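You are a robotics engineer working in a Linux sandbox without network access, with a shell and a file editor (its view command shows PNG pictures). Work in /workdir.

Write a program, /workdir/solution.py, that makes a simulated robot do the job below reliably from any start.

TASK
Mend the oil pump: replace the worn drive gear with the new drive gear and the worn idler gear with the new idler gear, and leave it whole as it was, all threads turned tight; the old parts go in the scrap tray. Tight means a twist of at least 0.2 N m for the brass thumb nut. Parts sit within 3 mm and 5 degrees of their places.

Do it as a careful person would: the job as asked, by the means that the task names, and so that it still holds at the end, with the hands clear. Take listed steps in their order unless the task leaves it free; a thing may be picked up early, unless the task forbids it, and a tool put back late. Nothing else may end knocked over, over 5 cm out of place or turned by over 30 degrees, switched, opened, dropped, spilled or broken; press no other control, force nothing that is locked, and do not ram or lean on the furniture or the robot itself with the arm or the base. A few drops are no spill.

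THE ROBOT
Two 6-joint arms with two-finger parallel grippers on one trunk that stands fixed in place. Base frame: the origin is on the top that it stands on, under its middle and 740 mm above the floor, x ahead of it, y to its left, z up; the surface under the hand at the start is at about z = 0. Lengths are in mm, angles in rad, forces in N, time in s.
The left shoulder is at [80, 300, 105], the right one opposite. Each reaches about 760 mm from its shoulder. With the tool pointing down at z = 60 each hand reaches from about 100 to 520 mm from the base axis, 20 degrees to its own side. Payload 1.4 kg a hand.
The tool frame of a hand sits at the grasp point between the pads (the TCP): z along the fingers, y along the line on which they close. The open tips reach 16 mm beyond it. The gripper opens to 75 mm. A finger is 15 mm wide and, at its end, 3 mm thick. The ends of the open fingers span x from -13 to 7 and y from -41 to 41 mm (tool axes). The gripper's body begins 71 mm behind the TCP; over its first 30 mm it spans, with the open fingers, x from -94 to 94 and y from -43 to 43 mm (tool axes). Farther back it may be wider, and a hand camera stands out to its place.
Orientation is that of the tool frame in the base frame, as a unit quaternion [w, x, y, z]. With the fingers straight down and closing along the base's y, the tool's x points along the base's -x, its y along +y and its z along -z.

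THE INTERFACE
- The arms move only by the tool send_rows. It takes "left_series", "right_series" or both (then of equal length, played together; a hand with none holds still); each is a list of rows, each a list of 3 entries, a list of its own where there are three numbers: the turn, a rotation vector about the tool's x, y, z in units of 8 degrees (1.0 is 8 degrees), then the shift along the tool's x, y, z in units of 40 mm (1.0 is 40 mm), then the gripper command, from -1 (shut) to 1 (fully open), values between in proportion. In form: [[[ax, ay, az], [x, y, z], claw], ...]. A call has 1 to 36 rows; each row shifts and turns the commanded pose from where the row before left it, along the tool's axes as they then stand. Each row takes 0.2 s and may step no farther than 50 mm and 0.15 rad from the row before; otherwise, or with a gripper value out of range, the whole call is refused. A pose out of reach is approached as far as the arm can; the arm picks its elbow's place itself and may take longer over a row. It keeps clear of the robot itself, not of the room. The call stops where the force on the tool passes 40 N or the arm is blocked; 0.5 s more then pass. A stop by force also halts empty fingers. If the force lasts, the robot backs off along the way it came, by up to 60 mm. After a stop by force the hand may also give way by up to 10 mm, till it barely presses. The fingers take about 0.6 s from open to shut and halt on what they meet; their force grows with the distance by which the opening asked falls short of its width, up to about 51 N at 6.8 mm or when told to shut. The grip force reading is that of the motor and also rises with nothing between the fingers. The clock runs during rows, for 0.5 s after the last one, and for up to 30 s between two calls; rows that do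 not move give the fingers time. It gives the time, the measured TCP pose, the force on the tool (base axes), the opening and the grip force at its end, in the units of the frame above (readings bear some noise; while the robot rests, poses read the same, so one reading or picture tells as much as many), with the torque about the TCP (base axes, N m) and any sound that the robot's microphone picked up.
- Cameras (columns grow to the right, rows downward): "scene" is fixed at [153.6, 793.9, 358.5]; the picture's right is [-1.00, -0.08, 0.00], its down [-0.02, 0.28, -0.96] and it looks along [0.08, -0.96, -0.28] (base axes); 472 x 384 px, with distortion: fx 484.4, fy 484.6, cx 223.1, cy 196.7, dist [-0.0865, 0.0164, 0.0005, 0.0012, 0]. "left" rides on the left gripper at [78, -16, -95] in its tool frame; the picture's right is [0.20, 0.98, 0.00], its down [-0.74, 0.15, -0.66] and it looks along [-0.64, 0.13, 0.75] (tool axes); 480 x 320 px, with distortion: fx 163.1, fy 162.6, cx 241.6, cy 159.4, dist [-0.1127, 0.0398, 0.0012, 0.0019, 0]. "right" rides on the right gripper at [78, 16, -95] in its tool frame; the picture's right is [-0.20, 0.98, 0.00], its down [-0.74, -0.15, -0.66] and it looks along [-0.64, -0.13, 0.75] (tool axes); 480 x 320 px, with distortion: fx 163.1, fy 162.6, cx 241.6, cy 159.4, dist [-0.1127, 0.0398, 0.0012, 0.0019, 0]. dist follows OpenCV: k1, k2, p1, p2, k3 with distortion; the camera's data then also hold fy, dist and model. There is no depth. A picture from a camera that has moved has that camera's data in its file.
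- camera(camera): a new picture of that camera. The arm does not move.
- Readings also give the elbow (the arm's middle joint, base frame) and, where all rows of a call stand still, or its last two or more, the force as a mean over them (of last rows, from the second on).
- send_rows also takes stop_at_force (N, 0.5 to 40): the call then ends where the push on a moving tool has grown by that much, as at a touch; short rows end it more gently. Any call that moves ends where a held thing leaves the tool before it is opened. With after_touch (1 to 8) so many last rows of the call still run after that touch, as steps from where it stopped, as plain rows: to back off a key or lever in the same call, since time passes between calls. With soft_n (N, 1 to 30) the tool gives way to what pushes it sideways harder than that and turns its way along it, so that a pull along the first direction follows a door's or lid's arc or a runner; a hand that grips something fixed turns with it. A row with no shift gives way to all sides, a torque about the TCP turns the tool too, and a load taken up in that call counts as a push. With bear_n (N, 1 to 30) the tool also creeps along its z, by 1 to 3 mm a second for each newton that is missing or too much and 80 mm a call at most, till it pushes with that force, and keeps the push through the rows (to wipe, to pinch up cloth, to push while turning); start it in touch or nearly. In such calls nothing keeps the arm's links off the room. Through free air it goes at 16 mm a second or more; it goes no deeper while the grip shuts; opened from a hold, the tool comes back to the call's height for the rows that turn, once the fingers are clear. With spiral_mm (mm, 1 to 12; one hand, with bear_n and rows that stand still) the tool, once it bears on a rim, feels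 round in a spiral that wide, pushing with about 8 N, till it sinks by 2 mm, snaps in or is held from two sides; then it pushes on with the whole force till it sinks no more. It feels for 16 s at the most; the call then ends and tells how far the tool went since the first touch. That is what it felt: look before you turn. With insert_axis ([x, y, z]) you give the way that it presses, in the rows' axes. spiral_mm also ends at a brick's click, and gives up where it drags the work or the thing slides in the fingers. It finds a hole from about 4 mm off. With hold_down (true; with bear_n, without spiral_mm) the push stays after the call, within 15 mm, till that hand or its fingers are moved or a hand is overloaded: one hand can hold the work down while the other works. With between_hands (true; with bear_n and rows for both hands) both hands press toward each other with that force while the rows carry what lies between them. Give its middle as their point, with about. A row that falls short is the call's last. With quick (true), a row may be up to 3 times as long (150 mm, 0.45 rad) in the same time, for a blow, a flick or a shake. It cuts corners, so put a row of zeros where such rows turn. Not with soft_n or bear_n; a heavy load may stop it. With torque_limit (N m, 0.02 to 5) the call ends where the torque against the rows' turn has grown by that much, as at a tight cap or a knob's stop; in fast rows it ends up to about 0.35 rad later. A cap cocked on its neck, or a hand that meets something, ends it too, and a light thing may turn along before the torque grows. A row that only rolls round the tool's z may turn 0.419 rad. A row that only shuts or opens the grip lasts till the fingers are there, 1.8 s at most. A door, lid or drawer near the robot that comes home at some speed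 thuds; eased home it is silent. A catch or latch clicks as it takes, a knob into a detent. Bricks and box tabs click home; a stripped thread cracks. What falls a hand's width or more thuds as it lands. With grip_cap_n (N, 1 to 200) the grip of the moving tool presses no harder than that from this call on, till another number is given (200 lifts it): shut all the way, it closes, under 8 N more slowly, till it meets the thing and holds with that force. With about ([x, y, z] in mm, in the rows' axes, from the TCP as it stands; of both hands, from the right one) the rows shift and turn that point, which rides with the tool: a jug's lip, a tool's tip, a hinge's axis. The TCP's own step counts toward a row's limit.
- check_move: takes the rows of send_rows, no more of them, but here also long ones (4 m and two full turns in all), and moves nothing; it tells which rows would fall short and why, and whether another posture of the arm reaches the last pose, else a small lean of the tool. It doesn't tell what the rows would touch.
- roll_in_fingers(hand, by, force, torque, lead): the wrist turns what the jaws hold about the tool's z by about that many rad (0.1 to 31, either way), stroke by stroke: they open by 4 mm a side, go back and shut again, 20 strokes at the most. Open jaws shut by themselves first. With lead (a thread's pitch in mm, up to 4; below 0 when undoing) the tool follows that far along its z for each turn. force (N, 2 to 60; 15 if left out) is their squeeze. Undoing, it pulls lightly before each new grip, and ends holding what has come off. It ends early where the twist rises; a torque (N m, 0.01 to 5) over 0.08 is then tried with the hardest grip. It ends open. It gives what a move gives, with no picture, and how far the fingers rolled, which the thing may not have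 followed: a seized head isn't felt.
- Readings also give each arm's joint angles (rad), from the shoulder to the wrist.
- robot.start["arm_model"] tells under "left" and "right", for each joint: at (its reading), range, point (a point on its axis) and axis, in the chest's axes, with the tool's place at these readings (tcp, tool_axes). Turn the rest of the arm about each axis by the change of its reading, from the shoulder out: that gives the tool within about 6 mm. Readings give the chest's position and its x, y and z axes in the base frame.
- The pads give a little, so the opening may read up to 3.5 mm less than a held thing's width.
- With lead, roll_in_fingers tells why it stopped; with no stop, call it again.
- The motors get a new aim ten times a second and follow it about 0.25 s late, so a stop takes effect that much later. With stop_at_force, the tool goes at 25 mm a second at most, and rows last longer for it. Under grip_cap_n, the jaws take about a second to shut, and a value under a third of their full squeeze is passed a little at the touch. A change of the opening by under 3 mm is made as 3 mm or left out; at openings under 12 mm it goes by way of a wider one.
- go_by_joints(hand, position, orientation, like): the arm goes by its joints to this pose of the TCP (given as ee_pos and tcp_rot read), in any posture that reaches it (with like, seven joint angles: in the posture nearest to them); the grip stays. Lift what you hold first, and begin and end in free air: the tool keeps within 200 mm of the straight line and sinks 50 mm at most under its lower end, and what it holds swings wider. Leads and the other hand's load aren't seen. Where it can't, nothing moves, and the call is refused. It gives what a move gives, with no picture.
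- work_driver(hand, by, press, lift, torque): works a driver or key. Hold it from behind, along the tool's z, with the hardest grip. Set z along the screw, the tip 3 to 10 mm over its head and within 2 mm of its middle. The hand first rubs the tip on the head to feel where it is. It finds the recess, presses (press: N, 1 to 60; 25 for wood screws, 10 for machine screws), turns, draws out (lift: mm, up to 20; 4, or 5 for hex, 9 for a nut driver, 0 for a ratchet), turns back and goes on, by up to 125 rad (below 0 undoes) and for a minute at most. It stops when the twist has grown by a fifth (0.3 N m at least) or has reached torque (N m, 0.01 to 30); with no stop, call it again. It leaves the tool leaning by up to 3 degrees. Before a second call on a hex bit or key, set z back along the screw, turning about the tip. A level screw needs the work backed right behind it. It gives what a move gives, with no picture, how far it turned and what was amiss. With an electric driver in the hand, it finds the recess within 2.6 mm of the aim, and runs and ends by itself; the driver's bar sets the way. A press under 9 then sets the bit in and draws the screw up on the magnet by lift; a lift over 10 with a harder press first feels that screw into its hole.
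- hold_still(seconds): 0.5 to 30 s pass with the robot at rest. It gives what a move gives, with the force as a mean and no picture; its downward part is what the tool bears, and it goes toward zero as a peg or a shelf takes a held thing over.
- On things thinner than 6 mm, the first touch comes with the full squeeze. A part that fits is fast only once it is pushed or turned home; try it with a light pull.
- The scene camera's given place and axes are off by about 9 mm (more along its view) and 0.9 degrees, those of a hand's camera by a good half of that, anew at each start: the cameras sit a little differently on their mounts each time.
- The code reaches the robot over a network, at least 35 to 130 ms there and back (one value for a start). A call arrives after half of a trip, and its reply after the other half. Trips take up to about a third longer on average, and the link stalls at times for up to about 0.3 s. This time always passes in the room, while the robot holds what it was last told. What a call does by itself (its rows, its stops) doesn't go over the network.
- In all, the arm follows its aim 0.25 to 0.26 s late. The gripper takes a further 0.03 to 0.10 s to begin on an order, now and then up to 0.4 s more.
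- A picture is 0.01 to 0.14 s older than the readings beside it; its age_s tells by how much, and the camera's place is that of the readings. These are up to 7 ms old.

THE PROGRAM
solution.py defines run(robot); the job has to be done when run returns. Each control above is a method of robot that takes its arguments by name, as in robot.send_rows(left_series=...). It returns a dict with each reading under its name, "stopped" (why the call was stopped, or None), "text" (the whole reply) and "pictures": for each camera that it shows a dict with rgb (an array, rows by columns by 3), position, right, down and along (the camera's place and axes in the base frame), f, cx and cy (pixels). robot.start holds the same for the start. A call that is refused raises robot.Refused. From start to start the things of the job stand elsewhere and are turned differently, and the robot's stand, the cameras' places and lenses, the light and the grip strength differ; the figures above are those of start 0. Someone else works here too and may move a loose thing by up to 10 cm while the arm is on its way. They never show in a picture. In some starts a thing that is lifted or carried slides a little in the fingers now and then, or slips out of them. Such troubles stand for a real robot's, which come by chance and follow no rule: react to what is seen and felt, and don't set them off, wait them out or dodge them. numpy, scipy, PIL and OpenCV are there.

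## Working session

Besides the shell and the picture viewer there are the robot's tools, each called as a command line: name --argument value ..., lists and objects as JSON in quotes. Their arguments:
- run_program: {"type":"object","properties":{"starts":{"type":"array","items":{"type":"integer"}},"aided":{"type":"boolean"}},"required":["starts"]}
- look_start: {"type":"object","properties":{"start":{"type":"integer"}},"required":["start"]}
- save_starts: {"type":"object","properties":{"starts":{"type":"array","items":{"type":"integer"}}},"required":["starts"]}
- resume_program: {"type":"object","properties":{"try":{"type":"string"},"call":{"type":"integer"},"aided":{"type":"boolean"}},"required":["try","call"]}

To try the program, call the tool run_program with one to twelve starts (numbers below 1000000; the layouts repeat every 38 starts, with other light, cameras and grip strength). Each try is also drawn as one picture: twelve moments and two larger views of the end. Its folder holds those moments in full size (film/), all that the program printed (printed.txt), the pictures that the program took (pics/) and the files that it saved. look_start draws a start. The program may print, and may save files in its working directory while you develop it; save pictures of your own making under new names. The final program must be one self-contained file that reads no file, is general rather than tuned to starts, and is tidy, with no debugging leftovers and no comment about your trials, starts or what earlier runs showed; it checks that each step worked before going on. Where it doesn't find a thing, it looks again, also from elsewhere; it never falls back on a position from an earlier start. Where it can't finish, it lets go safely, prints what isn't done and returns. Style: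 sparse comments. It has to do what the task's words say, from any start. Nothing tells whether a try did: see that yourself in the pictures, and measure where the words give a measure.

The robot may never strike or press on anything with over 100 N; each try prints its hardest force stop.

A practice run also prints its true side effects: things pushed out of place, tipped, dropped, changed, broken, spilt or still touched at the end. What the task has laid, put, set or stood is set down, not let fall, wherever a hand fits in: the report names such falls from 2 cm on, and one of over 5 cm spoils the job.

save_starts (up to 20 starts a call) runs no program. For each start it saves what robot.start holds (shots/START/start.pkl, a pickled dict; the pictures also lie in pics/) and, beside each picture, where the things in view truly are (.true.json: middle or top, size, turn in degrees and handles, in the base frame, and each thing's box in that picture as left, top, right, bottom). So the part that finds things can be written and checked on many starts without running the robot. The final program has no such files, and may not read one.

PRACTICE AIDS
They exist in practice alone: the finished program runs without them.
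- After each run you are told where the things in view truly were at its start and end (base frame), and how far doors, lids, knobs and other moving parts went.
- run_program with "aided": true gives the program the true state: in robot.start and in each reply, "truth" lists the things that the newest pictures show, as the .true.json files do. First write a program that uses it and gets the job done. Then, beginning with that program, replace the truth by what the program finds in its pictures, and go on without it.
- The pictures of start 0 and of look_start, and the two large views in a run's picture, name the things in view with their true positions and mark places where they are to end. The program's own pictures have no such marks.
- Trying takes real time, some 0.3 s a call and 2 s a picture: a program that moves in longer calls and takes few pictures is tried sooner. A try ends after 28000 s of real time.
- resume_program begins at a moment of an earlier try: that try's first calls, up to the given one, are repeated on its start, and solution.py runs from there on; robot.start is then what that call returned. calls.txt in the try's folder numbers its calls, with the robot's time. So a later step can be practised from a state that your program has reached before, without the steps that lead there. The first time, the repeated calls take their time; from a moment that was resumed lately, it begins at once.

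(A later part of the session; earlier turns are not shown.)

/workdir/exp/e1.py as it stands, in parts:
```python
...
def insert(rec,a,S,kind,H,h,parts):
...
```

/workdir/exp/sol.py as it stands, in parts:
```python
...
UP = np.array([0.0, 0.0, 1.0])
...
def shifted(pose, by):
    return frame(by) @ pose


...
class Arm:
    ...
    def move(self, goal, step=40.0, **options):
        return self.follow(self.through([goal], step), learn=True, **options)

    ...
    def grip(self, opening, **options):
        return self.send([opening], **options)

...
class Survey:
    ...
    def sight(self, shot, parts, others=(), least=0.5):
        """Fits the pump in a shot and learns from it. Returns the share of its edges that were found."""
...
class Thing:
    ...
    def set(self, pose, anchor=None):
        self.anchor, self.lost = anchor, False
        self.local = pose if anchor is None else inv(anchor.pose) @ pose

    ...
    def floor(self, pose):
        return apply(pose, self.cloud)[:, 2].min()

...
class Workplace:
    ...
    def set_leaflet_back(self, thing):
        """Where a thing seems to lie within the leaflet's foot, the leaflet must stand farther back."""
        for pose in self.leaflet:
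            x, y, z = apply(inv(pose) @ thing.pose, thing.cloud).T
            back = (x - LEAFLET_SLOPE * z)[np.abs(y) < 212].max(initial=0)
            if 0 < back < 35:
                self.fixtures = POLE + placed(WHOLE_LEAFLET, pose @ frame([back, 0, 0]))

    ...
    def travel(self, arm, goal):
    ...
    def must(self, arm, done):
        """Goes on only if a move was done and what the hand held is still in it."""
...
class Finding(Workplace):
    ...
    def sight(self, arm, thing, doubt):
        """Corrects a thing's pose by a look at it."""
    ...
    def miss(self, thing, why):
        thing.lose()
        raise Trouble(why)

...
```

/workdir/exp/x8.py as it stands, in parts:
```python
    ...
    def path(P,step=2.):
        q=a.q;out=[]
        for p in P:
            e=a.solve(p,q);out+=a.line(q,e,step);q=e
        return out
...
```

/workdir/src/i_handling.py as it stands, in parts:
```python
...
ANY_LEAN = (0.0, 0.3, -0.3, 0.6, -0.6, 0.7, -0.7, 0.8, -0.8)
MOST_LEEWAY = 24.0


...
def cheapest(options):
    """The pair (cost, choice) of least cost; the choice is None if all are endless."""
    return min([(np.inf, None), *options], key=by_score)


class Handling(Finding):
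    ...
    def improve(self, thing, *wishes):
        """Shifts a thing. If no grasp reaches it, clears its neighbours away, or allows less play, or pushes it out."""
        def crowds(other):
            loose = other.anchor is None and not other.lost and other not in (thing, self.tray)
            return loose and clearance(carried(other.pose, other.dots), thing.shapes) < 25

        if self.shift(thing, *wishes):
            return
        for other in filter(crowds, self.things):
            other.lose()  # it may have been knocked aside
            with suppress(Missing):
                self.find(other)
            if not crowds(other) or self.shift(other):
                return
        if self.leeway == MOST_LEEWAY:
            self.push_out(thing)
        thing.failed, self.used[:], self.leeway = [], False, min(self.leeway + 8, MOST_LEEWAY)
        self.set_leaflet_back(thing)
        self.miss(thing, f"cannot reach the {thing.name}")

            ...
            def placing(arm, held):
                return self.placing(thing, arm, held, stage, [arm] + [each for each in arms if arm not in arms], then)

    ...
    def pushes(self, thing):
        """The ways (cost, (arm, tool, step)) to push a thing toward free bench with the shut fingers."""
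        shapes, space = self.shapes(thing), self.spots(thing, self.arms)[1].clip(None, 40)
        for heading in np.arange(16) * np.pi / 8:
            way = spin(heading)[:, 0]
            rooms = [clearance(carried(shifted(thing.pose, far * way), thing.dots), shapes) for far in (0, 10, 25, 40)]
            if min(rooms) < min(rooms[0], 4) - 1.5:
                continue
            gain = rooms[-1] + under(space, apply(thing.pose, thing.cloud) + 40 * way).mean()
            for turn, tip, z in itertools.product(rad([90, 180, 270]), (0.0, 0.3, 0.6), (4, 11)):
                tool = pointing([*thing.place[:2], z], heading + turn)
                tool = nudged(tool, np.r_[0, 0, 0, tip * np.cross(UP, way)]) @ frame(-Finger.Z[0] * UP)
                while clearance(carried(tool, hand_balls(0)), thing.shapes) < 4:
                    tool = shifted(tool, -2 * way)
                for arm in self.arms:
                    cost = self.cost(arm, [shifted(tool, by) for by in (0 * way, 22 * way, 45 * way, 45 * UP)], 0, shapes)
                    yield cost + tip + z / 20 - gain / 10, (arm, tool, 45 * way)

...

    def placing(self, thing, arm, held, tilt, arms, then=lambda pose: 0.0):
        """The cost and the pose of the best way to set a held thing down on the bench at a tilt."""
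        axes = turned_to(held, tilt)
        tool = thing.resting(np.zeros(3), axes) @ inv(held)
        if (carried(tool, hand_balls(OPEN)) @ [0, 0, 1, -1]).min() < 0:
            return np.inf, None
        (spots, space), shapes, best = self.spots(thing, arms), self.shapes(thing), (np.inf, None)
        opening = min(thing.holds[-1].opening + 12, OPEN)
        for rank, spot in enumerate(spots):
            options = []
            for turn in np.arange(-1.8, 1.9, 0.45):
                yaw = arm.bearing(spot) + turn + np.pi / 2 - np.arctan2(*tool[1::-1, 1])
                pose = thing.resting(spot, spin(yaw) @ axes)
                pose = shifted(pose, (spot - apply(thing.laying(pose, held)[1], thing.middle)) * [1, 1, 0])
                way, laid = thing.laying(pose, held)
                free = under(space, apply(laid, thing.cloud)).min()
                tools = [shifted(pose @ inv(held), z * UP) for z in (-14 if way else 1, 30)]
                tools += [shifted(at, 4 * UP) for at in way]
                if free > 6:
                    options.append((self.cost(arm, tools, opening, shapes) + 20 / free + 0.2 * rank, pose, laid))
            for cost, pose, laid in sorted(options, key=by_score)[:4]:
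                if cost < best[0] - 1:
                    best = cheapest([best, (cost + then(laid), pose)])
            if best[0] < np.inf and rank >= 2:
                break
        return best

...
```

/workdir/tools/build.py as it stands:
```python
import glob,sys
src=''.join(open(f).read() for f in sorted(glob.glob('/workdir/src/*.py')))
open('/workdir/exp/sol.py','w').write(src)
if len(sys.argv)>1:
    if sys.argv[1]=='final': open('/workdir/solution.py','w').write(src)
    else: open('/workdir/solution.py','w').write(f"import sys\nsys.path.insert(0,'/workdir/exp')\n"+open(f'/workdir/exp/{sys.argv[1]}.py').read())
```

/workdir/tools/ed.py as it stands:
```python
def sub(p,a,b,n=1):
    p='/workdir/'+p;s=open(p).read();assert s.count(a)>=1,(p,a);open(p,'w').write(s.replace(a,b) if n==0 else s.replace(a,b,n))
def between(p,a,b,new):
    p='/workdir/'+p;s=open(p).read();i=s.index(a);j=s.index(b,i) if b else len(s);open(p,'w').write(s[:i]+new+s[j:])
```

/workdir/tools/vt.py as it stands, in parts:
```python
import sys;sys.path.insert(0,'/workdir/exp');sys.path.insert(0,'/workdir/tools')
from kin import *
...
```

```bash
cd /workdir && grep -v "  pump\|choose cover None" runs/080_start43/log.txt | cut -c1-190 | head -50; grep -n " put \|DROP" runs/076_start43/log.txt | cut -c1-150
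```

```text
[630 1814] STEP put the cover on
[636 1825]  search_pump #1 cover lost 0.13 T[224.0, -144.0] z0.0 y-103.0 t180
[657 1866]   judge #8 cover [ 316. -156.   69.] 1 2.0s spare -0.44 [0.21 0.3  0.35] [ 322. -157.   65.] tilt 0 [1.65 1.68 1.65 1.68]
[657 1866]   judge #8 cover [ 316. -156.   69.] 3 11.0s spare -0.32 [0.56 0.54 0.61] [ 321. -153.   59.] tilt 180 [2.18 1.74 2.18 1.74]
[657 1866]   judge #8 cover [ 316. -156.   69.] 2 9.8s spare -0.57 [0.46 0.46 0.48] [ 322. -156.   62.] tilt 171 [2.31 1.84 2.31 1.84]
[666 1908]   judge #11 cover [ 280. -104.    8.] 1 1.7s spare -0.13 [0.33 0.38 0.2 ] [ 296. -131.   15.] tilt 1 [2.43 0.15 2.43 0.15]
[666 1908]   judge #11 cover [ 280. -104.    8.] 3 9.4s spare -0.40 [0.53 0.47 0.28] [ 291. -140.   15.] tilt 178 [2.53 0.5  2.53 0.5 ]
[666 1908]   judge #11 cover [ 280. -104.    8.] 2 8.4s spare -0.50 [0.42 0.09 0.43] [ 267. -134.   21.] tilt 142 [3.   2.37 3.   2.37]
[676 1955]   judge #14 cover [120. -88.   0.] 1 1.6s spare -0.17 [0.15 0.17 0.13] [125. -82.  11.] tilt 3 [2.99 0.   2.99 0.  ]
[676 1955]   judge #14 cover [120. -88.   0.] 3 9.4s spare -0.27 [0.13 0.17 0.17] [122. -83.  24.] tilt 22 [2.99 0.   2.99 0.  ]
[676 1955]   judge #14 cover [120. -88.   0.] 2 8.4s spare -0.47 [0.14 0.13 0.16] [  91. -111.   10.] tilt 160 [0. 0. 0. 0.]
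[685 1992]   judge #17 cover [ 320. -188.   69.] 1 2.0s spare -0.47 [0.25 0.24 0.37] [ 322. -163.   66.] tilt 4 [1.22 0.59 1.22 0.59]
[685 1992]   judge #17 cover [ 320. -188.   69.] 3 10.6s spare -0.29 [0.59 0.63 0.59] [ 323. -164.   56.] tilt 178 [1.93 1.47 1.93 1.47]
[685 1992]   judge #17 cover [ 320. -188.   69.] 2 9.7s spare -0.39 [0.3  0.22 0.36] [ 325. -183.   81.] tilt 141 [0.27 0.25 0.27 0.25]
[695 2039]   judge #20 cover [ 208. -180.    0.] 1 1.6s spare -0.07 [0.33 0.39 0.52] [ 223. -145.   15.] tilt 3 [0.45 0.   0.45 0.  ]
[695 2039]   judge #20 cover [ 208. -180.    0.] 3 9.6s spare 0.26 [0.81 0.74 0.9 ] [ 223. -145.    9.] tilt 179 [0.49 0.   0.49 0.  ]
[695 2039]  FOUND [('cover', array([ 223., -145.,    9.]), 179, 'NoneType', 'T[224.0, -144.0] z0.0 y-103.0 t180')]
[699 2039]  choose cover ('right', 0.0, 0.7, 54, 0, 0, 0) 0.8s
[702 2059]   sight #21 cover 0.70 [ 224.4 -144.1   17.6    1.3    0.    18. ] d [ 1.5  0.5 -0.9] T[224.0, -144.0] z0.0 y-103.0 t180
[705 2061]   sight #22 cover 0.66 [ 223.3 -143.7   17.9    1.    -0.    11.6] d [-1.1  0.4  0.3] T[224.0, -144.0] z0.0 y-103.0 t180
[707 2063]   sight #23 cover 0.59 [ 223.2 -143.7   18.7    0.7    0.1   29.9] d [-0.   0.   0.7] T[224.0, -144.0] z0.0 y-103.0 t180
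[708 2065]  closed cover 53.5 [-3.8 -0.7 10. ]
[710 2068]   held #24 0.58 0.58 0.26 0.12 [-11.7  -0.    8.5] d [ 0.4 -0.1  0.4 -0.2 -0.2  0.1] at [ 219.5 -159.6   59.3    0.3   -0.1  -13.1] w 53.5 T[219.0, -159.0] z40.0 y-103.0 t179
[710 2068]  put right (array([ 246.2, -547. ,   71.1,   53.3,   13.8,  -75.4]), 74)
[713 2078]   held #25 0.70 [-11.8  -0.1   8.9] d [-0.1 -0.1  0.4 -0.3  0.1  0.3] at [ 243.6 -549.9  103.5   53.7   13.5  -76.5] w 53.5 T[254.0, -549.0] z34.0 y-167.0 t74
[719 2089]  let go [ 179.5 -567.9    5.6   51.4   12.2  -77.5] [-0.7 -2.  -0.5]
[743 2142]   judge #32 cover [ 160. -600.    0.] 1 1.6s spare 0.29 [0.63 0.6  0.59] [ 192. -567.   11.] tilt 2 [2.99 0.   2.99 0.  ]
[743 2142]  FOUND [('cover', array([ 192., -567.,   11.]), 2, 'NoneType', 'T[198.0, -562.0] z0.0 y-166.0 t0')]
[743 2142]  choose cover ('right', 0.0, 0.0, 54, 0, 0, 0) 0.0s
[746 2147]   sight #33 cover 0.59 [ 192.5 -566.1    1.9    1.1    1.3  -76.3] d [0.2 0.7 0.7] T[198.0, -562.0] z0.0 y-166.0 t0
[749 2150]   sight #34 cover 0.61 [ 192.5 -565.8    1.9    0.9    1.3  -76.4] d [ 0.1  0.3 -0. ] T[198.0, -562.0] z0.0 y-166.0 t0
[751 2152]   sight #35 cover 0.59 [ 192.5 -565.8    2.     0.8    1.3  -76.4] d [-0.   0.   0.1] T[198.0, -562.0] z0.0 y-166.0 t0
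[752 2154]  closed cover 53.5 [-0.7 -0.3 -1.1]
[754 2157]   held #36 0.61 [-1.8 -0.1 17.9] d [-0.1 -0.1  0.5  0.  -0.3 -0.1] at [ 193.8 -566.9   35.8    0.5    1.4  -76.4] w 53.5 T[199.0, -563.0] z34.0 y-166.0 t0
[756 2162]   held #37 0.63 [-1.6 -0.1 17.7] d [ 0.2 -0.  -0.2  0.   0.2 -0. ] at [ 320.1 -150.1  125.3    0.3   -0.7   -0.8] w 53.5 T[319.0, -146.0] z125.0 y-90.0 t1
[759 2164]   held #38 0.64 [-1.6 -0.2 17.6] d [ 0.1 -0.  -0.1 -0.  -0.   0.1] at [ 322.8 -152.3  112.4    0.    -0.4   -0.8] w 53.5 T[322.0, -148.0] z113.0 y-90.0 t0
[769 2179]    press [ 0.3  1.1 22.8 -0.2 -0.2 -0.1] [ 2.   1.2 -0.8]
[770 2182]    press [ 0.5  0.9 -1.  -0.  -0.2  0.1] [-0.3  0.1  4.8]
[771 2182]  let go [ 321.5 -153.6   68.5    0.1   -0.2   -0.8] [-1.5  0.2 -1.5]
[775 2187]   inspect 0.67 485 [ 0.3 -0.1 -0.  -0.4  0.8 -0.1]
[775 2187] STEP clear
36:[124 281]  put right (array([212. , -28. ,   0. ,   0. ,  -0. , -80.4]), 0)
63:[181 396]  put right (array([136., -68.,   0.,  -0.,   0., -49.]), 0)
74:[200 425]  put right (array([ 196. , -560. ,    0. ,    0. ,    0. , -126.5]), 0)
75:[203 433] DROP [ 281.1 -499.2   72.8   -0.3    1.3  -97.4]
79:[226 482] STEP put the cover on
83:[226 482] PRINT Trying to put the cover on: cannot reach the cover
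92:[267 558] DROP [ 323.1 -150.2  147.9   -1.9   -1.8   -0.7]
93:[267 558] PRINT Trying to put the cover on: the cover slipped out
151:[386 870]  put right (array([140. ,  52. ,   0. ,   0. ,   0. , -38.7]), 0)
152:[389 875] DROP [290.  -87.8 146.1  -1.4  -1.9 -10.6]
266:[630 1814] STEP put the cover on
271:[630 1814] PRINT Trying to put the cover on: cannot reach the cover
280:[653 1876] PRINT Trying to put the cover on: cannot reach the cover
289:[676 1938] PRINT Trying to put the cover on: cannot reach the cover
298:[699 2002] PRINT Trying to put the cover on: cannot reach the cover
309:[731 2112] PRINT Trying to put the cover on: cannot reach the cover
320:[763 2205] PRINT Trying to put the cover on: cannot reach the cover
335:[806 2350] PRINT Trying to put the cover on: cannot reach the cover
```

```bash
cd /workdir && python3 - <<'EOF'
import sys;sys.path.insert(0,'/workdir/tools')
from ed import *
between('src/i_handling.py','''        if self.leeway == MOST_LEEWAY:''','''        self.miss(thing, f"cannot reach the''','''        thing.failed, self.used[:] = [], False
        self.set_leaflet_back(thing)
        if self.leeway < 24:
            self.leeway += 8
        elif thing.floor(thing.pose) < 12:
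            self.push_out(thing)
''')
sub('src/i_handling.py','MOST_LEEWAY = 24.0\n','')
between('src/i_handling.py','''                for arm in self.arms:
                    cost = self.cost(arm, [shifted(tool, by)''','''    def placing(self, thing, arm''','''                tools = [tool, *(shifted(tool, by) for by in (22 * way, 45 * way, 45 * UP))]
                for arm in self.arms:
                    yield self.cost(arm, tools, 0, shapes) + tip + z / 20 - gain / 10, (arm, tool, 45 * way)

    def push_out(self, thing):
        _, push = cheapest(self.pushes(thing))
        if push is None:
            return
        (arm, tool, step), place = push, thing.place
        self.travel(arm, shifted(tool, 70 * UP))
        self.sight(arm, thing, 8)
        tool = shifted(tool, (thing.place - place) * [1, 1, 0])
        arm.grip(0.0)
        for by in (25 * UP, 0 * UP, step, 0.85 * step + 45 * UP):
            self.must(arm, arm.move(shifted(tool, by), 5))
        thing.set(shifted(thing.pose, step))

''')
EOF
python3 tools/build.py final && python3 -m py_compile solution.py && awk 'length>120' solution.py; python3 -m pyflakes solution.py 2>&1 | head; cp solution.py exp/final_081.py; cp -r src src_081; sed -n '/    def improve/,/    def placing(self/p' src/i_handling.py; cd tools && timeout 300 python3 mcp.py cases | cut -c1-200
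```

```text
python3.13: No module named pyflakes
    def improve(self, thing, *wishes):
        """Shifts a thing. If no grasp reaches it, clears its neighbours away, or allows less play, or pushes it out."""
        def crowds(other):
            loose = other.anchor is None and not other.lost and other not in (thing, self.tray)
            return loose and clearance(carried(other.pose, other.dots), thing.shapes) < 25

        if self.shift(thing, *wishes):
            return
        for other in filter(crowds, self.things):
            other.lose()  # it may have been knocked aside
            with suppress(Missing):
                self.find(other)
            if not crowds(other) or self.shift(other):
                return
        thing.failed, self.used[:] = [], False
        self.set_leaflet_back(thing)
        if self.leeway < 24:
            self.leeway += 8
        elif thing.floor(thing.pose) < 12:
            self.push_out(thing)
        self.miss(thing, f"cannot reach the {thing.name}")

    def shift(self, thing, suits=lambda arm, turn: True, leans=LEANS):
        """Moves a thing to where it is better for a grasp that suits: more upright, or else turned, or nearer."""
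        takers = [arm for arm in self.arms if suits(arm, 0.0) or suits(arm, np.pi)]
        at_hand = lru_cache(self.at_hand)
        plans = [(LEANS, 0.0, takers), (ANY_LEAN, 0.0, self.arms)]
        if thing.tilted:
            plans = [(ANY_LEAN, stage, arms) for stage in rad(thing.stages)
                     for arms in ([takers, self.arms] if len(takers) == 1 and stage < 0.5 else [self.arms])]
        for first, stage, arms in plans:
            def then(pose):
                stands, righting = tilt_of(pose) < 0.5, (-0.7 if thing.kind == "cover" else 0.7,)
                if stands:
                    pose = upright(pose[:3, 3] * [1, 1, 0], yaw_of(pose))
                ways = self.grasps(thing, pose, arms, leans[:2] if stands else righting, [thing.holds[:1]])
                costs = [cost for cost, grasp in ways if arms is self.arms or suits(grasp.arm, grasp.turn)]
                return costs[0] if costs else np.inf if stands else 20

            def placing(arm, held):
                return self.placing(thing, arm, held, stage, [arm] + [each for each in arms if arm not in arms], then)

            ways = at_hand(thing, first, thing.holds[-1 if stage else 0])
            grasp = self.choose(thing, ways, lambda arm, held: placing(arm, held)[0])
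            if grasp:
                arm = self.take(thing, grasp)
                self.put(arm, placing(arm, thing.local)[1])
                return True
        return False

    def pushes(self, thing):
        """The ways (cost, (arm, tool, step)) to push a thing toward free bench with the shut fingers."""
        shapes, space = self.shapes(thing), self.spots(thing, self.arms)[1].clip(None, 40)
        for heading in np.arange(16) * np.pi / 8:
            way = spin(heading)[:, 0]
            rooms = [clearance(carried(shifted(thing.pose, far * way), thing.dots), shapes) for far in (0, 10, 25, 40)]
            if min(rooms) < min(rooms[0], 4) - 1.5:
                continue
            gain = rooms[-1] + under(space, apply(thing.pose, thing.cloud) + 40 * way).mean()
            for turn, tip, z in itertools.product(rad([90, 180, 270]), (0.0, 0.3, 0.6), (4, 11)):
                tool = pointing([*thing.place[:2], z], heading + turn)
                tool = nudged(tool, np.r_[0, 0, 0, tip * np.cross(UP, way)]) @ frame(-Finger.Z[0] * UP)
                while clearance(carried(tool, hand_balls(0)), thing.shapes) < 4:
                    tool = shifted(tool, -2 * way)
                tools = [tool, *(shifted(tool, by) for by in (22 * way, 45 * way, 45 * UP))]
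                for arm in self.arms:
                    yield self.cost(arm, tools, 0, shapes) + tip + z / 20 - gain / 10, (arm, tool, 45 * way)

    def push_out(self, thing):
        _, push = cheapest(self.pushes(thing))
        if push is None:
            return
        (arm, tool, step), place = push, thing.place
        self.travel(arm, shifted(tool, 70 * UP))
        self.sight(arm, thing, 8)
        tool = shifted(tool, (thing.place - place) * [1, 1, 0])
        arm.grip(0.0)
        for by in (25 * UP, 0 * UP, step, 0.85 * step + 45 * UP):
            self.must(arm, arm.move(shifted(tool, by), 5))
        thing.set(shifted(thing.pose, step))

    def placing(self, thing, arm, held, tilt, arms, then=lambda pose: 0.0):
39 True ['Ir11/0.0/0', '->0', 'Cr54/0.2/0']
40 False ['Cr54/0.0/0', '->180', 'x', 'Cr54/0.0/0', '->180', 'x', 'Cr54/0.0/0', '->180', 'x', 'Cr54/0.0/0', '->180', 'push(-5.5,8s)', '[-41.6 -17.2] way 39', 'x', 'Cr54/0.0/0', '->180', 'push(-5.5,7s)
44 True ['Nr27/0.0/0', '->0', 'x', 'x', 'x', 'push(-4.1,3s)', '[-41.6 -17.2] way 42', 'x', 'Cr54/0.8/0', '->74', 'Cr54/0.0/0']
43 True ['Cr54/0.7/0', '->74', 'Cr54/0.0/0']
```

run_program --starts '[1085,1086,1087,1088,1089,1090,1091,1092,1093,1094,1095,1096]'

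```text
start 1085: the program ran to its end; ended at 1241 s after 614 calls; force stops 0; side effects: none; picture: runs/081_start1085/film.png
truly, at the start (base frame, mm): new drive gear middle [248.0, 349.0, 34.0], turned -2.0 degrees; new idler gear middle [113.0, 29.0, 25.0], turned -53.0 degrees; pump cover middle [220.0, 0.0, 79.0], turned -90.0 degrees; brass thumb nut middle [220.0, 62.0, 95.0], turned -90.0 degrees; brass thumb nut middle [220.0, -62.0, 95.0], turned -90.0 degrees; worn drive gear middle [220.0, 16.0, 69.0], turned -90.0 degrees; scrap tray top [217.0, -215.0, 4.0], turned -59.0 degrees; leaflet middle [545.0, 118.0, 133.0], turned -79.0 degrees; scrap tray middle [217.0, -215.0, 15.0], turned -59.0 degrees
truly, at the end (base frame, mm): new drive gear middle [220.0, 16.0, 69.0], turned -162.0 degrees; pump cover middle [221.0, 0.0, 79.0], turned -90.0 degrees; brass thumb nut middle [220.0, 62.0, 95.0], turned -10.0 degrees; brass thumb nut middle [220.0, -62.0, 95.0], turned 5.0 degrees; worn drive gear middle [185.0, -200.0, 38.0], turned -73.0 degrees; worn idler gear middle [248.0, -231.0, 29.0], turned -4.0 degrees; scrap tray top [217.0, -215.0, 4.0], turned -59.0 degrees; exhaust valve box middle [-40.0, -400.0, 14.0], turned -96.0 degrees; scrap tray middle [217.0, -215.0, 15.0], turned -59.0 degrees
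A thumb nut is tight: the twist reads 0.48 N m.
A thumb nut is tight: the twist reads 0.46 N m.
The pump is mended.

start 1086: the program ran to its end; ended at 1082 s after 566 calls; force stops 0; side effects: none; picture: runs/081_start1086/film.png
truly, at the start (base frame, mm): new drive gear middle [284.0, 41.0, 34.0], turned -95.0 degrees; new idler gear middle [421.0, 219.0, 25.0], turned -129.0 degrees; pump cover middle [320.0, -100.0, 79.0], turned -90.0 degrees; brass thumb nut middle [320.0, -38.0, 95.0], turned -90.0 degrees; brass thumb nut middle [320.0, -162.0, 95.0], turned -90.0 degrees; worn drive gear middle [320.0, -84.0, 69.0], turned -90.0 degrees; scrap tray top [339.0, -421.0, 4.0], turned -80.0 degrees; scrap tray middle [339.0, -421.0, 15.0], turned -80.0 degrees; leaflet middle [625.0, -159.0, 133.0], turned -94.0 degrees; exhaust valve box middle [60.0, -500.0, 14.0], turned -96.0 degrees
truly, at the end (base frame, mm): new drive gear middle [320.0, -84.0, 69.0], turned -90.0 degrees; new idler gear middle [320.0, -116.0, 60.0], turned -144.0 degrees; pump cover middle [320.0, -99.0, 79.0], turned -90.0 degrees; brass thumb nut middle [320.0, -38.0, 95.0], turned -18.0 degrees; brass thumb nut middle [320.0, -162.0, 95.0], turned -92.0 degrees; worn drive gear middle [319.0, -398.0, 38.0], turned 176.0 degrees; worn idler gear middle [363.0, -452.0, 29.0], turned -105.0 degrees; exhaust valve box middle [60.0, -500.0, 14.0], turned -96.0 degrees; scrap tray middle [339.0, -421.0, 15.0], turned -80.0 degrees
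A thumb nut is tight: the twist reads 0.53 N m.
Trying to screw a thumb nut tight: the thumb nut is not where it was
A thumb nut is tight: the twist reads 0.74 N m.
The pump is mended.

start 1087: the program ran to its end; ended at 1306 s after 684 calls; force stops 0; side effects: none; picture: runs/081_start1087/film.png
truly, at the start (base frame, mm): new drive gear middle [267.0, 282.0, 34.0], turned 121.0 degrees; new idler gear middle [181.0, -211.0, 25.0], turned 18.0 degrees; pump cover middle [270.0, -100.0, 79.0], turned -90.0 degrees; brass thumb nut middle [270.0, -38.0, 95.0], turned -90.0 degrees; brass thumb nut middle [270.0, -162.0, 95.0], turned -90.0 degrees; worn drive gear middle [270.0, -84.0, 69.0], turned -90.0 degrees; scrap tray top [319.0, -327.0, 4.0], turned -92.0 degrees; scrap tray middle [319.0, -327.0, 15.0], turned -92.0 degrees; leaflet middle [534.0, -71.0, 133.0], turned -81.0 degrees
truly, at the end (base frame, mm): new drive gear middle [270.0, -84.0, 69.0], turned 18.0 degrees; new idler gear middle [270.0, -116.0, 60.0], turned -37.0 degrees; pump cover middle [270.0, -100.0, 79.0], turned -90.0 degrees; brass thumb nut middle [270.0, -38.0, 95.0], turned 30.0 degrees; brass thumb nut middle [270.0, -162.0, 95.0], turned -4.0 degrees; worn drive gear middle [303.0, -299.0, 38.0], turned 153.0 degrees; worn idler gear middle [335.0, -359.0, 29.0], turned -43.0 degrees; scrap tray top [319.0, -327.0, 4.0], turned -92.0 degrees; scrap tray middle [319.0, -327.0, 15.0], turned -92.0 degrees; exhaust valve box middle [10.0, -500.0, 14.0], turned -96.0 degrees
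A thumb nut is tight: the twist reads 0.52 N m.
Trying to screw a thumb nut tight: the right arm was stopped: stopped in row 15 (right hand): the held thing left the tool; the commanded pose is now the measured one
A thumb nut is tight: the twist reads 0.46 N m.
The pump is mended.

start 1088: the program ran to its end; ended at 983 s after 574 calls; force stops 0; side effects: none; picture: runs/081_start1088/film.png
truly, at the start (base frame, mm): new drive gear middle [337.0, 228.0, 34.0], turned 15.0 degrees; new idler gear middle [96.0, 54.0, 25.0], turned -130.0 degrees; pump cover middle [220.0, -50.0, 79.0], turned -90.0 degrees; brass thumb nut middle [220.0, 12.0, 95.0], turned -90.0 degrees; brass thumb nut middle [220.0, -112.0, 95.0], turned -90.0 degrees; worn drive gear middle [220.0, -34.0, 69.0], turned -90.0 degrees; scrap tray top [267.0, -345.0, 4.0], turned -127.0 degrees; scrap tray middle [267.0, -345.0, 15.0], turned -127.0 degrees; leaflet middle [587.0, -47.0, 133.0], turned -90.0 degrees
truly, at the end (base frame, mm): new drive gear middle [220.0, -34.0, 69.0], turned -54.0 degrees; pump cover middle [220.0, -50.0, 79.0], turned -90.0 degrees; brass thumb nut middle [220.0, 12.0, 95.0], turned -17.0 degrees; brass thumb nut middle [220.0, -112.0, 95.0], turned 38.0 degrees; worn drive gear middle [234.0, -358.0, 38.0], turned -129.0 degrees; worn idler gear middle [299.0, -332.0, 29.0], turned 12.0 degrees; scrap tray top [267.0, -345.0, 4.0], turned -127.0 degrees; scrap tray middle [267.0, -345.0, 15.0], turned -127.0 degrees; exhaust valve box middle [-40.0, -450.0, 14.0], turned -96.0 degrees
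A thumb nut is tight: the twist reads 0.63 N m.
A thumb nut is tight: the twist reads 0.53 N m.
The pump is mended.

start 1089: the program ran to its end; ended at 1378 s after 712 calls; force stops 0; side effects: none; picture: runs/081_start1089/film.png
truly, at the start (base frame, mm): new drive gear middle [492.0, 118.0, 34.0], turned -80.0 degrees; new idler gear middle [407.0, 197.0, 25.0], turned -127.0 degrees; pump cover middle [270.0, -100.0, 79.0], turned -90.0 degrees; brass thumb nut middle [270.0, -38.0, 95.0], turned -90.0 degrees; brass thumb nut middle [270.0, -162.0, 95.0], turned -90.0 degrees; worn drive gear middle [270.0, -84.0, 69.0], turned -90.0 degrees; scrap tray top [229.0, -412.0, 4.0], turned -121.0 degrees; leaflet middle [594.0, -200.0, 133.0], turned -87.0 degrees; scrap tray middle [229.0, -412.0, 15.0], turned -121.0 degrees
truly, at the end (base frame, mm): new drive gear middle [270.0, -84.0, 69.0], turned -126.0 degrees; new idler gear middle [270.0, -116.0, 60.0], turned 31.0 degrees; pump cover middle [270.0, -100.0, 79.0], turned -90.0 degrees; brass thumb nut middle [270.0, -38.0, 95.0], turned 22.0 degrees; brass thumb nut middle [270.0, -162.0, 95.0], turned 23.0 degrees; worn drive gear middle [229.0, -379.0, 38.0], turned 132.0 degrees; worn idler gear middle [226.0, -449.0, 29.0], turned -115.0 degrees; scrap tray top [229.0, -412.0, 4.0], turned -121.0 degrees; scrap tray middle [229.0, -412.0, 15.0], turned -121.0 degrees; exhaust valve box middle [10.0, -500.0, 14.0], turned -96.0 degrees
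Trying to fit the new idler gear: the new idler gear does not go in
Trying to fit the new idler gear: the new idler gear is not where it was
A thumb nut is tight: the twist reads 0.52 N m.
A thumb nut is tight: the twist reads 0.51 N m.
The pump is mended.

start 1090: the program ran to its end; ended at 995 s after 538 calls; force stops 0; side effects: none; picture: runs/081_start1090/film.png
truly, at the start (base frame, mm): new drive gear middle [314.0, -76.0, 34.0], turned 87.0 degrees; new idler gear middle [301.0, 241.0, 25.0], turned 110.0 degrees; pump cover middle [220.0, -150.0, 79.0], turned -90.0 degrees; brass thumb nut middle [220.0, -88.0, 95.0], turned -90.0 degrees; brass thumb nut middle [220.0, -212.0, 95.0], turned -90.0 degrees; worn drive gear middle [220.0, -134.0, 69.0], turned -90.0 degrees; scrap tray top [367.0, -460.0, 4.0], turned -107.0 degrees; scrap tray middle [367.0, -460.0, 15.0], turned -107.0 degrees; leaflet middle [488.0, -107.0, 133.0], turned -103.0 degrees; exhaust valve box middle [-40.0, -550.0, 14.0], turned -96.0 degrees
truly, at the end (base frame, mm): new drive gear middle [220.0, -134.0, 69.0], turned 126.0 degrees; new idler gear middle [220.0, -166.0, 60.0], turned 72.0 degrees; pump cover middle [220.0, -151.0, 79.0], turned -90.0 degrees; brass thumb nut middle [220.0, -88.0, 95.0], turned 30.0 degrees; brass thumb nut middle [220.0, -212.0, 95.0], turned 88.0 degrees; worn drive gear middle [358.0, -429.0, 38.0], turned 133.0 degrees; worn idler gear middle [376.0, -496.0, 29.0], turned -13.0 degrees; scrap tray top [367.0, -460.0, 4.0], turned -107.0 degrees; scrap tray middle [367.0, -460.0, 15.0], turned -107.0 degrees; exhaust valve box middle [-40.0, -550.0, 14.0], turned -96.0 degrees
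A thumb nut is tight: the twist reads 0.72 N m.
A thumb nut is tight: the twist reads 0.57 N m.
The pump is mended.

start 1091: the program ran to its end; ended at 1141 s after 600 calls; force stops 0; side effects: none; picture: runs/081_start1091/film.png
truly, at the start (base frame, mm): new drive gear middle [296.0, -45.0, 18.0], turned 175.0 degrees; new idler gear middle [86.0, 122.0, 25.0], turned 138.0 degrees; pump cover middle [220.0, 50.0, 79.0], turned -90.0 degrees; brass thumb nut middle [220.0, 112.0, 95.0], turned -90.0 degrees; brass thumb nut middle [220.0, -12.0, 95.0], turned -90.0 degrees; worn drive gear middle [220.0, 66.0, 69.0], turned -90.0 degrees; scrap tray top [357.0, -265.0, 4.0], turned -61.0 degrees; scrap tray middle [357.0, -265.0, 15.0], turned -61.0 degrees; leaflet middle [494.0, 146.0, 133.0], turned -83.0 degrees
truly, at the end (base frame, mm): new drive gear middle [220.0, 66.0, 69.0], turned -54.0 degrees; pump cover middle [221.0, 50.0, 79.0], turned -90.0 degrees; brass thumb nut middle [220.0, 112.0, 95.0], turned 19.0 degrees; brass thumb nut middle [220.0, -12.0, 95.0], turned 19.0 degrees; worn drive gear middle [327.0, -248.0, 38.0], turned -149.0 degrees; worn idler gear middle [388.0, -285.0, 29.0], turned -72.0 degrees; scrap tray top [357.0, -265.0, 4.0], turned -61.0 degrees; exhaust valve box middle [-40.0, -350.0, 14.0], turned -96.0 degrees; scrap tray middle [357.0, -265.0, 15.0], turned -61.0 degrees; leaflet middle [494.0, 146.0, 133.0], turned -83.0 degrees
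A thumb nut is tight: the twist reads 0.51 N m.
A thumb nut is tight: the twist reads 0.54 N m.
The pump is mended.

start 1092: the program ran to its end; ended at 1062 s after 631 calls; force stops 0; side effects: none; picture: runs/081_start1092/film.png
truly, at the start (base frame, mm): new drive gear middle [253.0, 264.0, 34.0], turned -112.0 degrees; new idler gear middle [213.0, 7.0, 25.0], turned 55.0 degrees; pump cover middle [120.0, -100.0, 79.0], turned -90.0 degrees; brass thumb nut middle [120.0, -38.0, 95.0], turned -90.0 degrees; brass thumb nut middle [120.0, -162.0, 95.0], turned -90.0 degrees; worn drive gear middle [120.0, -84.0, 69.0], turned -90.0 degrees; scrap tray top [211.0, -373.0, 4.0], turned -88.0 degrees; scrap tray middle [211.0, -373.0, 15.0], turned -88.0 degrees; leaflet middle [418.0, -66.0, 133.0], turned -83.0 degrees
truly, at the end (base frame, mm): new drive gear middle [120.0, -84.0, 69.0], turned 126.0 degrees; new idler gear middle [120.0, -116.0, 60.0], turned 72.0 degrees; pump cover middle [120.0, -100.0, 79.0], turned -90.0 degrees; brass thumb nut middle [120.0, -38.0, 95.0], turned -48.0 degrees; brass thumb nut middle [120.0, -162.0, 95.0], turned -81.0 degrees; worn drive gear middle [195.0, -405.0, 38.0], turned 120.0 degrees; worn idler gear middle [228.0, -346.0, 29.0], turned -178.0 degrees; scrap tray top [211.0, -373.0, 4.0], turned -88.0 degrees; scrap tray middle [211.0, -373.0, 15.0], turned -88.0 degrees; exhaust valve box middle [-140.0, -500.0, 14.0], turned -96.0 degrees; leaflet middle [418.0, -66.0, 133.0], turned -83.0 degrees
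A thumb nut is tight: the twist reads 0.65 N m.
A thumb nut is tight: the twist reads 0.54 N m.
The pump is mended.

start 1093: the program ran to its end; ended at 952 s after 530 calls; force stops 0; side effects: none; picture: runs/081_start1093/film.png
truly, at the start (base frame, mm): new drive gear middle [326.0, 13.0, 34.0], turned -105.0 degrees; new idler gear middle [124.0, -33.0, 25.0], turned 140.0 degrees; pump cover middle [220.0, 50.0, 79.0], turned -90.0 degrees; brass thumb nut middle [220.0, 112.0, 95.0], turned -90.0 degrees; brass thumb nut middle [220.0, -12.0, 95.0], turned -90.0 degrees; worn drive gear middle [220.0, 66.0, 69.0], turned -90.0 degrees; scrap tray middle [281.0, -210.0, 15.0], turned -92.0 degrees; leaflet middle [529.0, 171.0, 133.0], turned -73.0 degrees
truly, at the end (base frame, mm): new drive gear middle [220.0, 66.0, 69.0], turned -125.0 degrees; pump cover middle [221.0, 50.0, 79.0], turned -90.0 degrees; brass thumb nut middle [220.0, 112.0, 95.0], turned 33.0 degrees; brass thumb nut middle [220.0, -12.0, 95.0], turned -93.0 degrees; worn drive gear middle [262.0, -239.0, 38.0], turned -93.0 degrees; worn idler gear middle [301.0, -181.0, 29.0], turned -67.0 degrees; scrap tray top [281.0, -210.0, 4.0], turned -92.0 degrees; exhaust valve box middle [-40.0, -350.0, 14.0], turned -96.0 degrees; scrap tray middle [281.0, -210.0, 15.0], turned -92.0 degrees; leaflet middle [529.0, 171.0, 133.0], turned -73.0 degrees
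A thumb nut is tight: the twist reads 0.48 N m.
A thumb nut is tight: the twist reads 0.51 N m.
The pump is mended.

start 1094: the program ran to its end; ended at 993 s after 542 calls; force stops 0; side effects: none; picture: runs/081_start1094/film.png
truly, at the start (base frame, mm): new drive gear middle [310.0, 248.0, 34.0], turned 1.0 degrees; new idler gear middle [228.0, 222.0, 25.0], turned 102.0 degrees; pump cover middle [270.0, -100.0, 79.0], turned -90.0 degrees; brass thumb nut middle [270.0, -38.0, 95.0], turned -90.0 degrees; brass thumb nut middle [270.0, -162.0, 95.0], turned -90.0 degrees; worn drive gear middle [270.0, -84.0, 69.0], turned -90.0 degrees; scrap tray top [238.0, -315.0, 4.0], turned -85.0 degrees; scrap tray middle [238.0, -315.0, 15.0], turned -85.0 degrees; leaflet middle [514.0, -1.0, 133.0], turned -94.0 degrees
truly, at the end (base frame, mm): new drive gear middle [270.0, -84.0, 69.0], turned -54.0 degrees; new idler gear middle [270.0, -116.0, 60.0], turned 108.0 degrees; pump cover middle [271.0, -100.0, 79.0], turned -90.0 degrees; brass thumb nut middle [270.0, -38.0, 95.0], turned -64.0 degrees; worn drive gear middle [220.0, -288.0, 38.0], turned -107.0 degrees; worn idler gear middle [259.0, -344.0, 29.0], turned -40.0 degrees; scrap tray top [238.0, -315.0, 4.0], turned -85.0 degrees; scrap tray middle [238.0, -315.0, 15.0], turned -85.0 degrees; exhaust valve box middle [10.0, -500.0, 14.0], turned -96.0 degrees
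Trying to put the cover on: the cover slipped out
A thumb nut is tight: the twist reads 0.58 N m.
A thumb nut is tight: the twist reads 0.50 N m.
The pump is mended.

start 1095: the program ran to its end; ended at 1166 s after 602 calls; force stops 0; side effects: none; picture: runs/081_start1095/film.png
truly, at the start (base frame, mm): new drive gear middle [397.0, 35.0, 34.0], turned -36.0 degrees; new idler gear middle [333.0, 168.0, 25.0], turned -119.0 degrees; pump cover middle [220.0, 50.0, 79.0], turned -90.0 degrees; brass thumb nut middle [220.0, 112.0, 95.0], turned -90.0 degrees; brass thumb nut middle [220.0, -12.0, 95.0], turned -90.0 degrees; scrap tray top [356.0, -233.0, 4.0], turned -86.0 degrees; scrap tray middle [356.0, -233.0, 15.0], turned -86.0 degrees; leaflet middle [591.0, 23.0, 133.0], turned -89.0 degrees
truly, at the end (base frame, mm): new drive gear middle [220.0, 66.0, 69.0], turned -53.0 degrees; pump cover middle [220.0, 50.0, 79.0], turned -90.0 degrees; brass thumb nut middle [220.0, 112.0, 95.0], turned 45.0 degrees; brass thumb nut middle [220.0, -12.0, 95.0], turned 0.0 degrees; worn drive gear middle [346.0, -262.0, 38.0], turned -105.0 degrees; worn idler gear middle [376.0, -200.0, 29.0], turned -164.0 degrees; scrap tray top [356.0, -234.0, 4.0], turned -86.0 degrees; exhaust valve box middle [-40.0, -350.0, 14.0], turned -96.0 degrees; scrap tray middle [356.0, -234.0, 15.0], turned -86.0 degrees
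Trying to scrap the worn idler gear: the worn idler gear slipped out
Trying to scrap the worn idler gear: the worn idler gear slipped out
Trying to scrap the worn idler gear: the worn idler gear slipped out
Trying to screw a thumb nut tight: the thumb nut is not where it was
A thumb nut is tight: the twist reads 0.56 N m.
A thumb nut is tight: the twist reads 0.67 N m.
The pump is mended.

start 1096: the program ran to its end; ended at 1090 s after 599 calls; force stops 0; side effects: none; picture: runs/081_start1096/film.png
truly, at the start (base frame, mm): new drive gear middle [158.0, 193.0, 34.0], turned 39.0 degrees; new idler gear middle [94.0, 11.0, 25.0], turned -41.0 degrees; pump cover middle [220.0, 0.0, 79.0], turned -90.0 degrees; brass thumb nut middle [220.0, 62.0, 95.0], turned -90.0 degrees; brass thumb nut middle [220.0, -62.0, 95.0], turned -90.0 degrees; worn drive gear middle [220.0, 16.0, 69.0], turned -90.0 degrees; scrap tray top [241.0, -330.0, 4.0], turned -105.0 degrees; scrap tray middle [241.0, -330.0, 15.0], turned -105.0 degrees; leaflet middle [527.0, -113.0, 133.0], turned -78.0 degrees
truly, at the end (base frame, mm): new drive gear middle [220.0, 16.0, 69.0], turned 90.0 degrees; pump cover middle [220.0, 1.0, 79.0], turned -90.0 degrees; brass thumb nut middle [220.0, 62.0, 95.0], turned -21.0 degrees; brass thumb nut middle [220.0, -62.0, 95.0], turned 26.0 degrees; worn drive gear middle [222.0, -355.0, 38.0], turned -173.0 degrees; worn idler gear middle [268.0, -307.0, 29.0], turned -70.0 degrees; scrap tray top [241.0, -330.0, 4.0], turned -105.0 degrees; scrap tray middle [241.0, -330.0, 15.0], turned -105.0 degrees; exhaust valve box middle [-40.0, -400.0, 14.0], turned -96.0 degrees
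Trying to scrap the worn drive gear: the worn drive gear slipped out
A thumb nut is tight: the twist reads 0.51 N m.
A thumb nut is tight: the twist reads 0.48 N m.
The pump is mended.
```

```bash
cd /workdir/tools && cat verify.py && python3 verify.py 081 220,0 320,-100 270,-100 220,-50 270,-100 220,-150 220,50 120,-100 220,50 270,-100 220,50 220,0
```

```text
"""verify.py RUN_PREFIX x,y ...: for each try, the last look at the open pump with a gear in the fingers, and the last look of all."""
from dev import *
runs=sorted(glob.glob(f'/workdir/runs/{sys.argv[1]}_*'));places=[tuple(map(float,a.split(','))) for a in sys.argv[2:]]
def load_pic(f):
    j=json.load(open(f));rgb=cv2.imread(f[:-5]+'.png')[...,::-1];p=Picture(dict(j,rgb=rgb));p.rgb=rgb;return p
def cut(p,P,r,text):
    c=np.clip(p.project(P),r,p.size-r).astype(int)
    im=cv2.resize((255*(p.rgb[c[1]-r:c[1]+r,c[0]-r:c[0]+r]/255.)**.7).astype(np.uint8),(280,280),interpolation=cv2.INTER_CUBIC)
    cv2.putText(im,text,(3,14),0,.5,(255,0,0),1);return im
A,B=[],[]
for run,(x,y) in zip(runs,places):
    fs=sorted((f for f in glob.glob(run+'/pics/*.json') if 'true' not in f and 'scene' not in f),key=lambda f:int(f.split('/')[-1].split('_')[0]))
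    ps=[load_pic(f) for f in fs[-60:]];idler=np.array([x,y-16,69])
    low=[i for i in range(len(ps)-18) if norm((ps[i].eye-idler)[:2])<130 and 120<ps[i].eye[2]<197 and ps[i].shows(ps[i].project(idler),40)
         and norm(ps[i].project(idler)-[240,150])<45]
    i=low[-1]
    A.append(cut(ps[i],idler+[0,10,0],55,run[-9:]+' open'))
    p=max(ps[-3:],key=lambda p:-unit(p.eye-idler)[2]);B.append(cut(p,np.array([x,y,85]),70,run[-9:]+' end'))
def rows(L):
    L=L+[0*L[0]]*(-len(L)%5);return np.vstack([np.hstack(L[i:i+5]) for i in range(0,len(L),5)])
cv2.imwrite('/workdir/view/a.png',rows(A)[...,::-1]);cv2.imwrite('/workdir/view/b.png',rows(B)[...,::-1])
```

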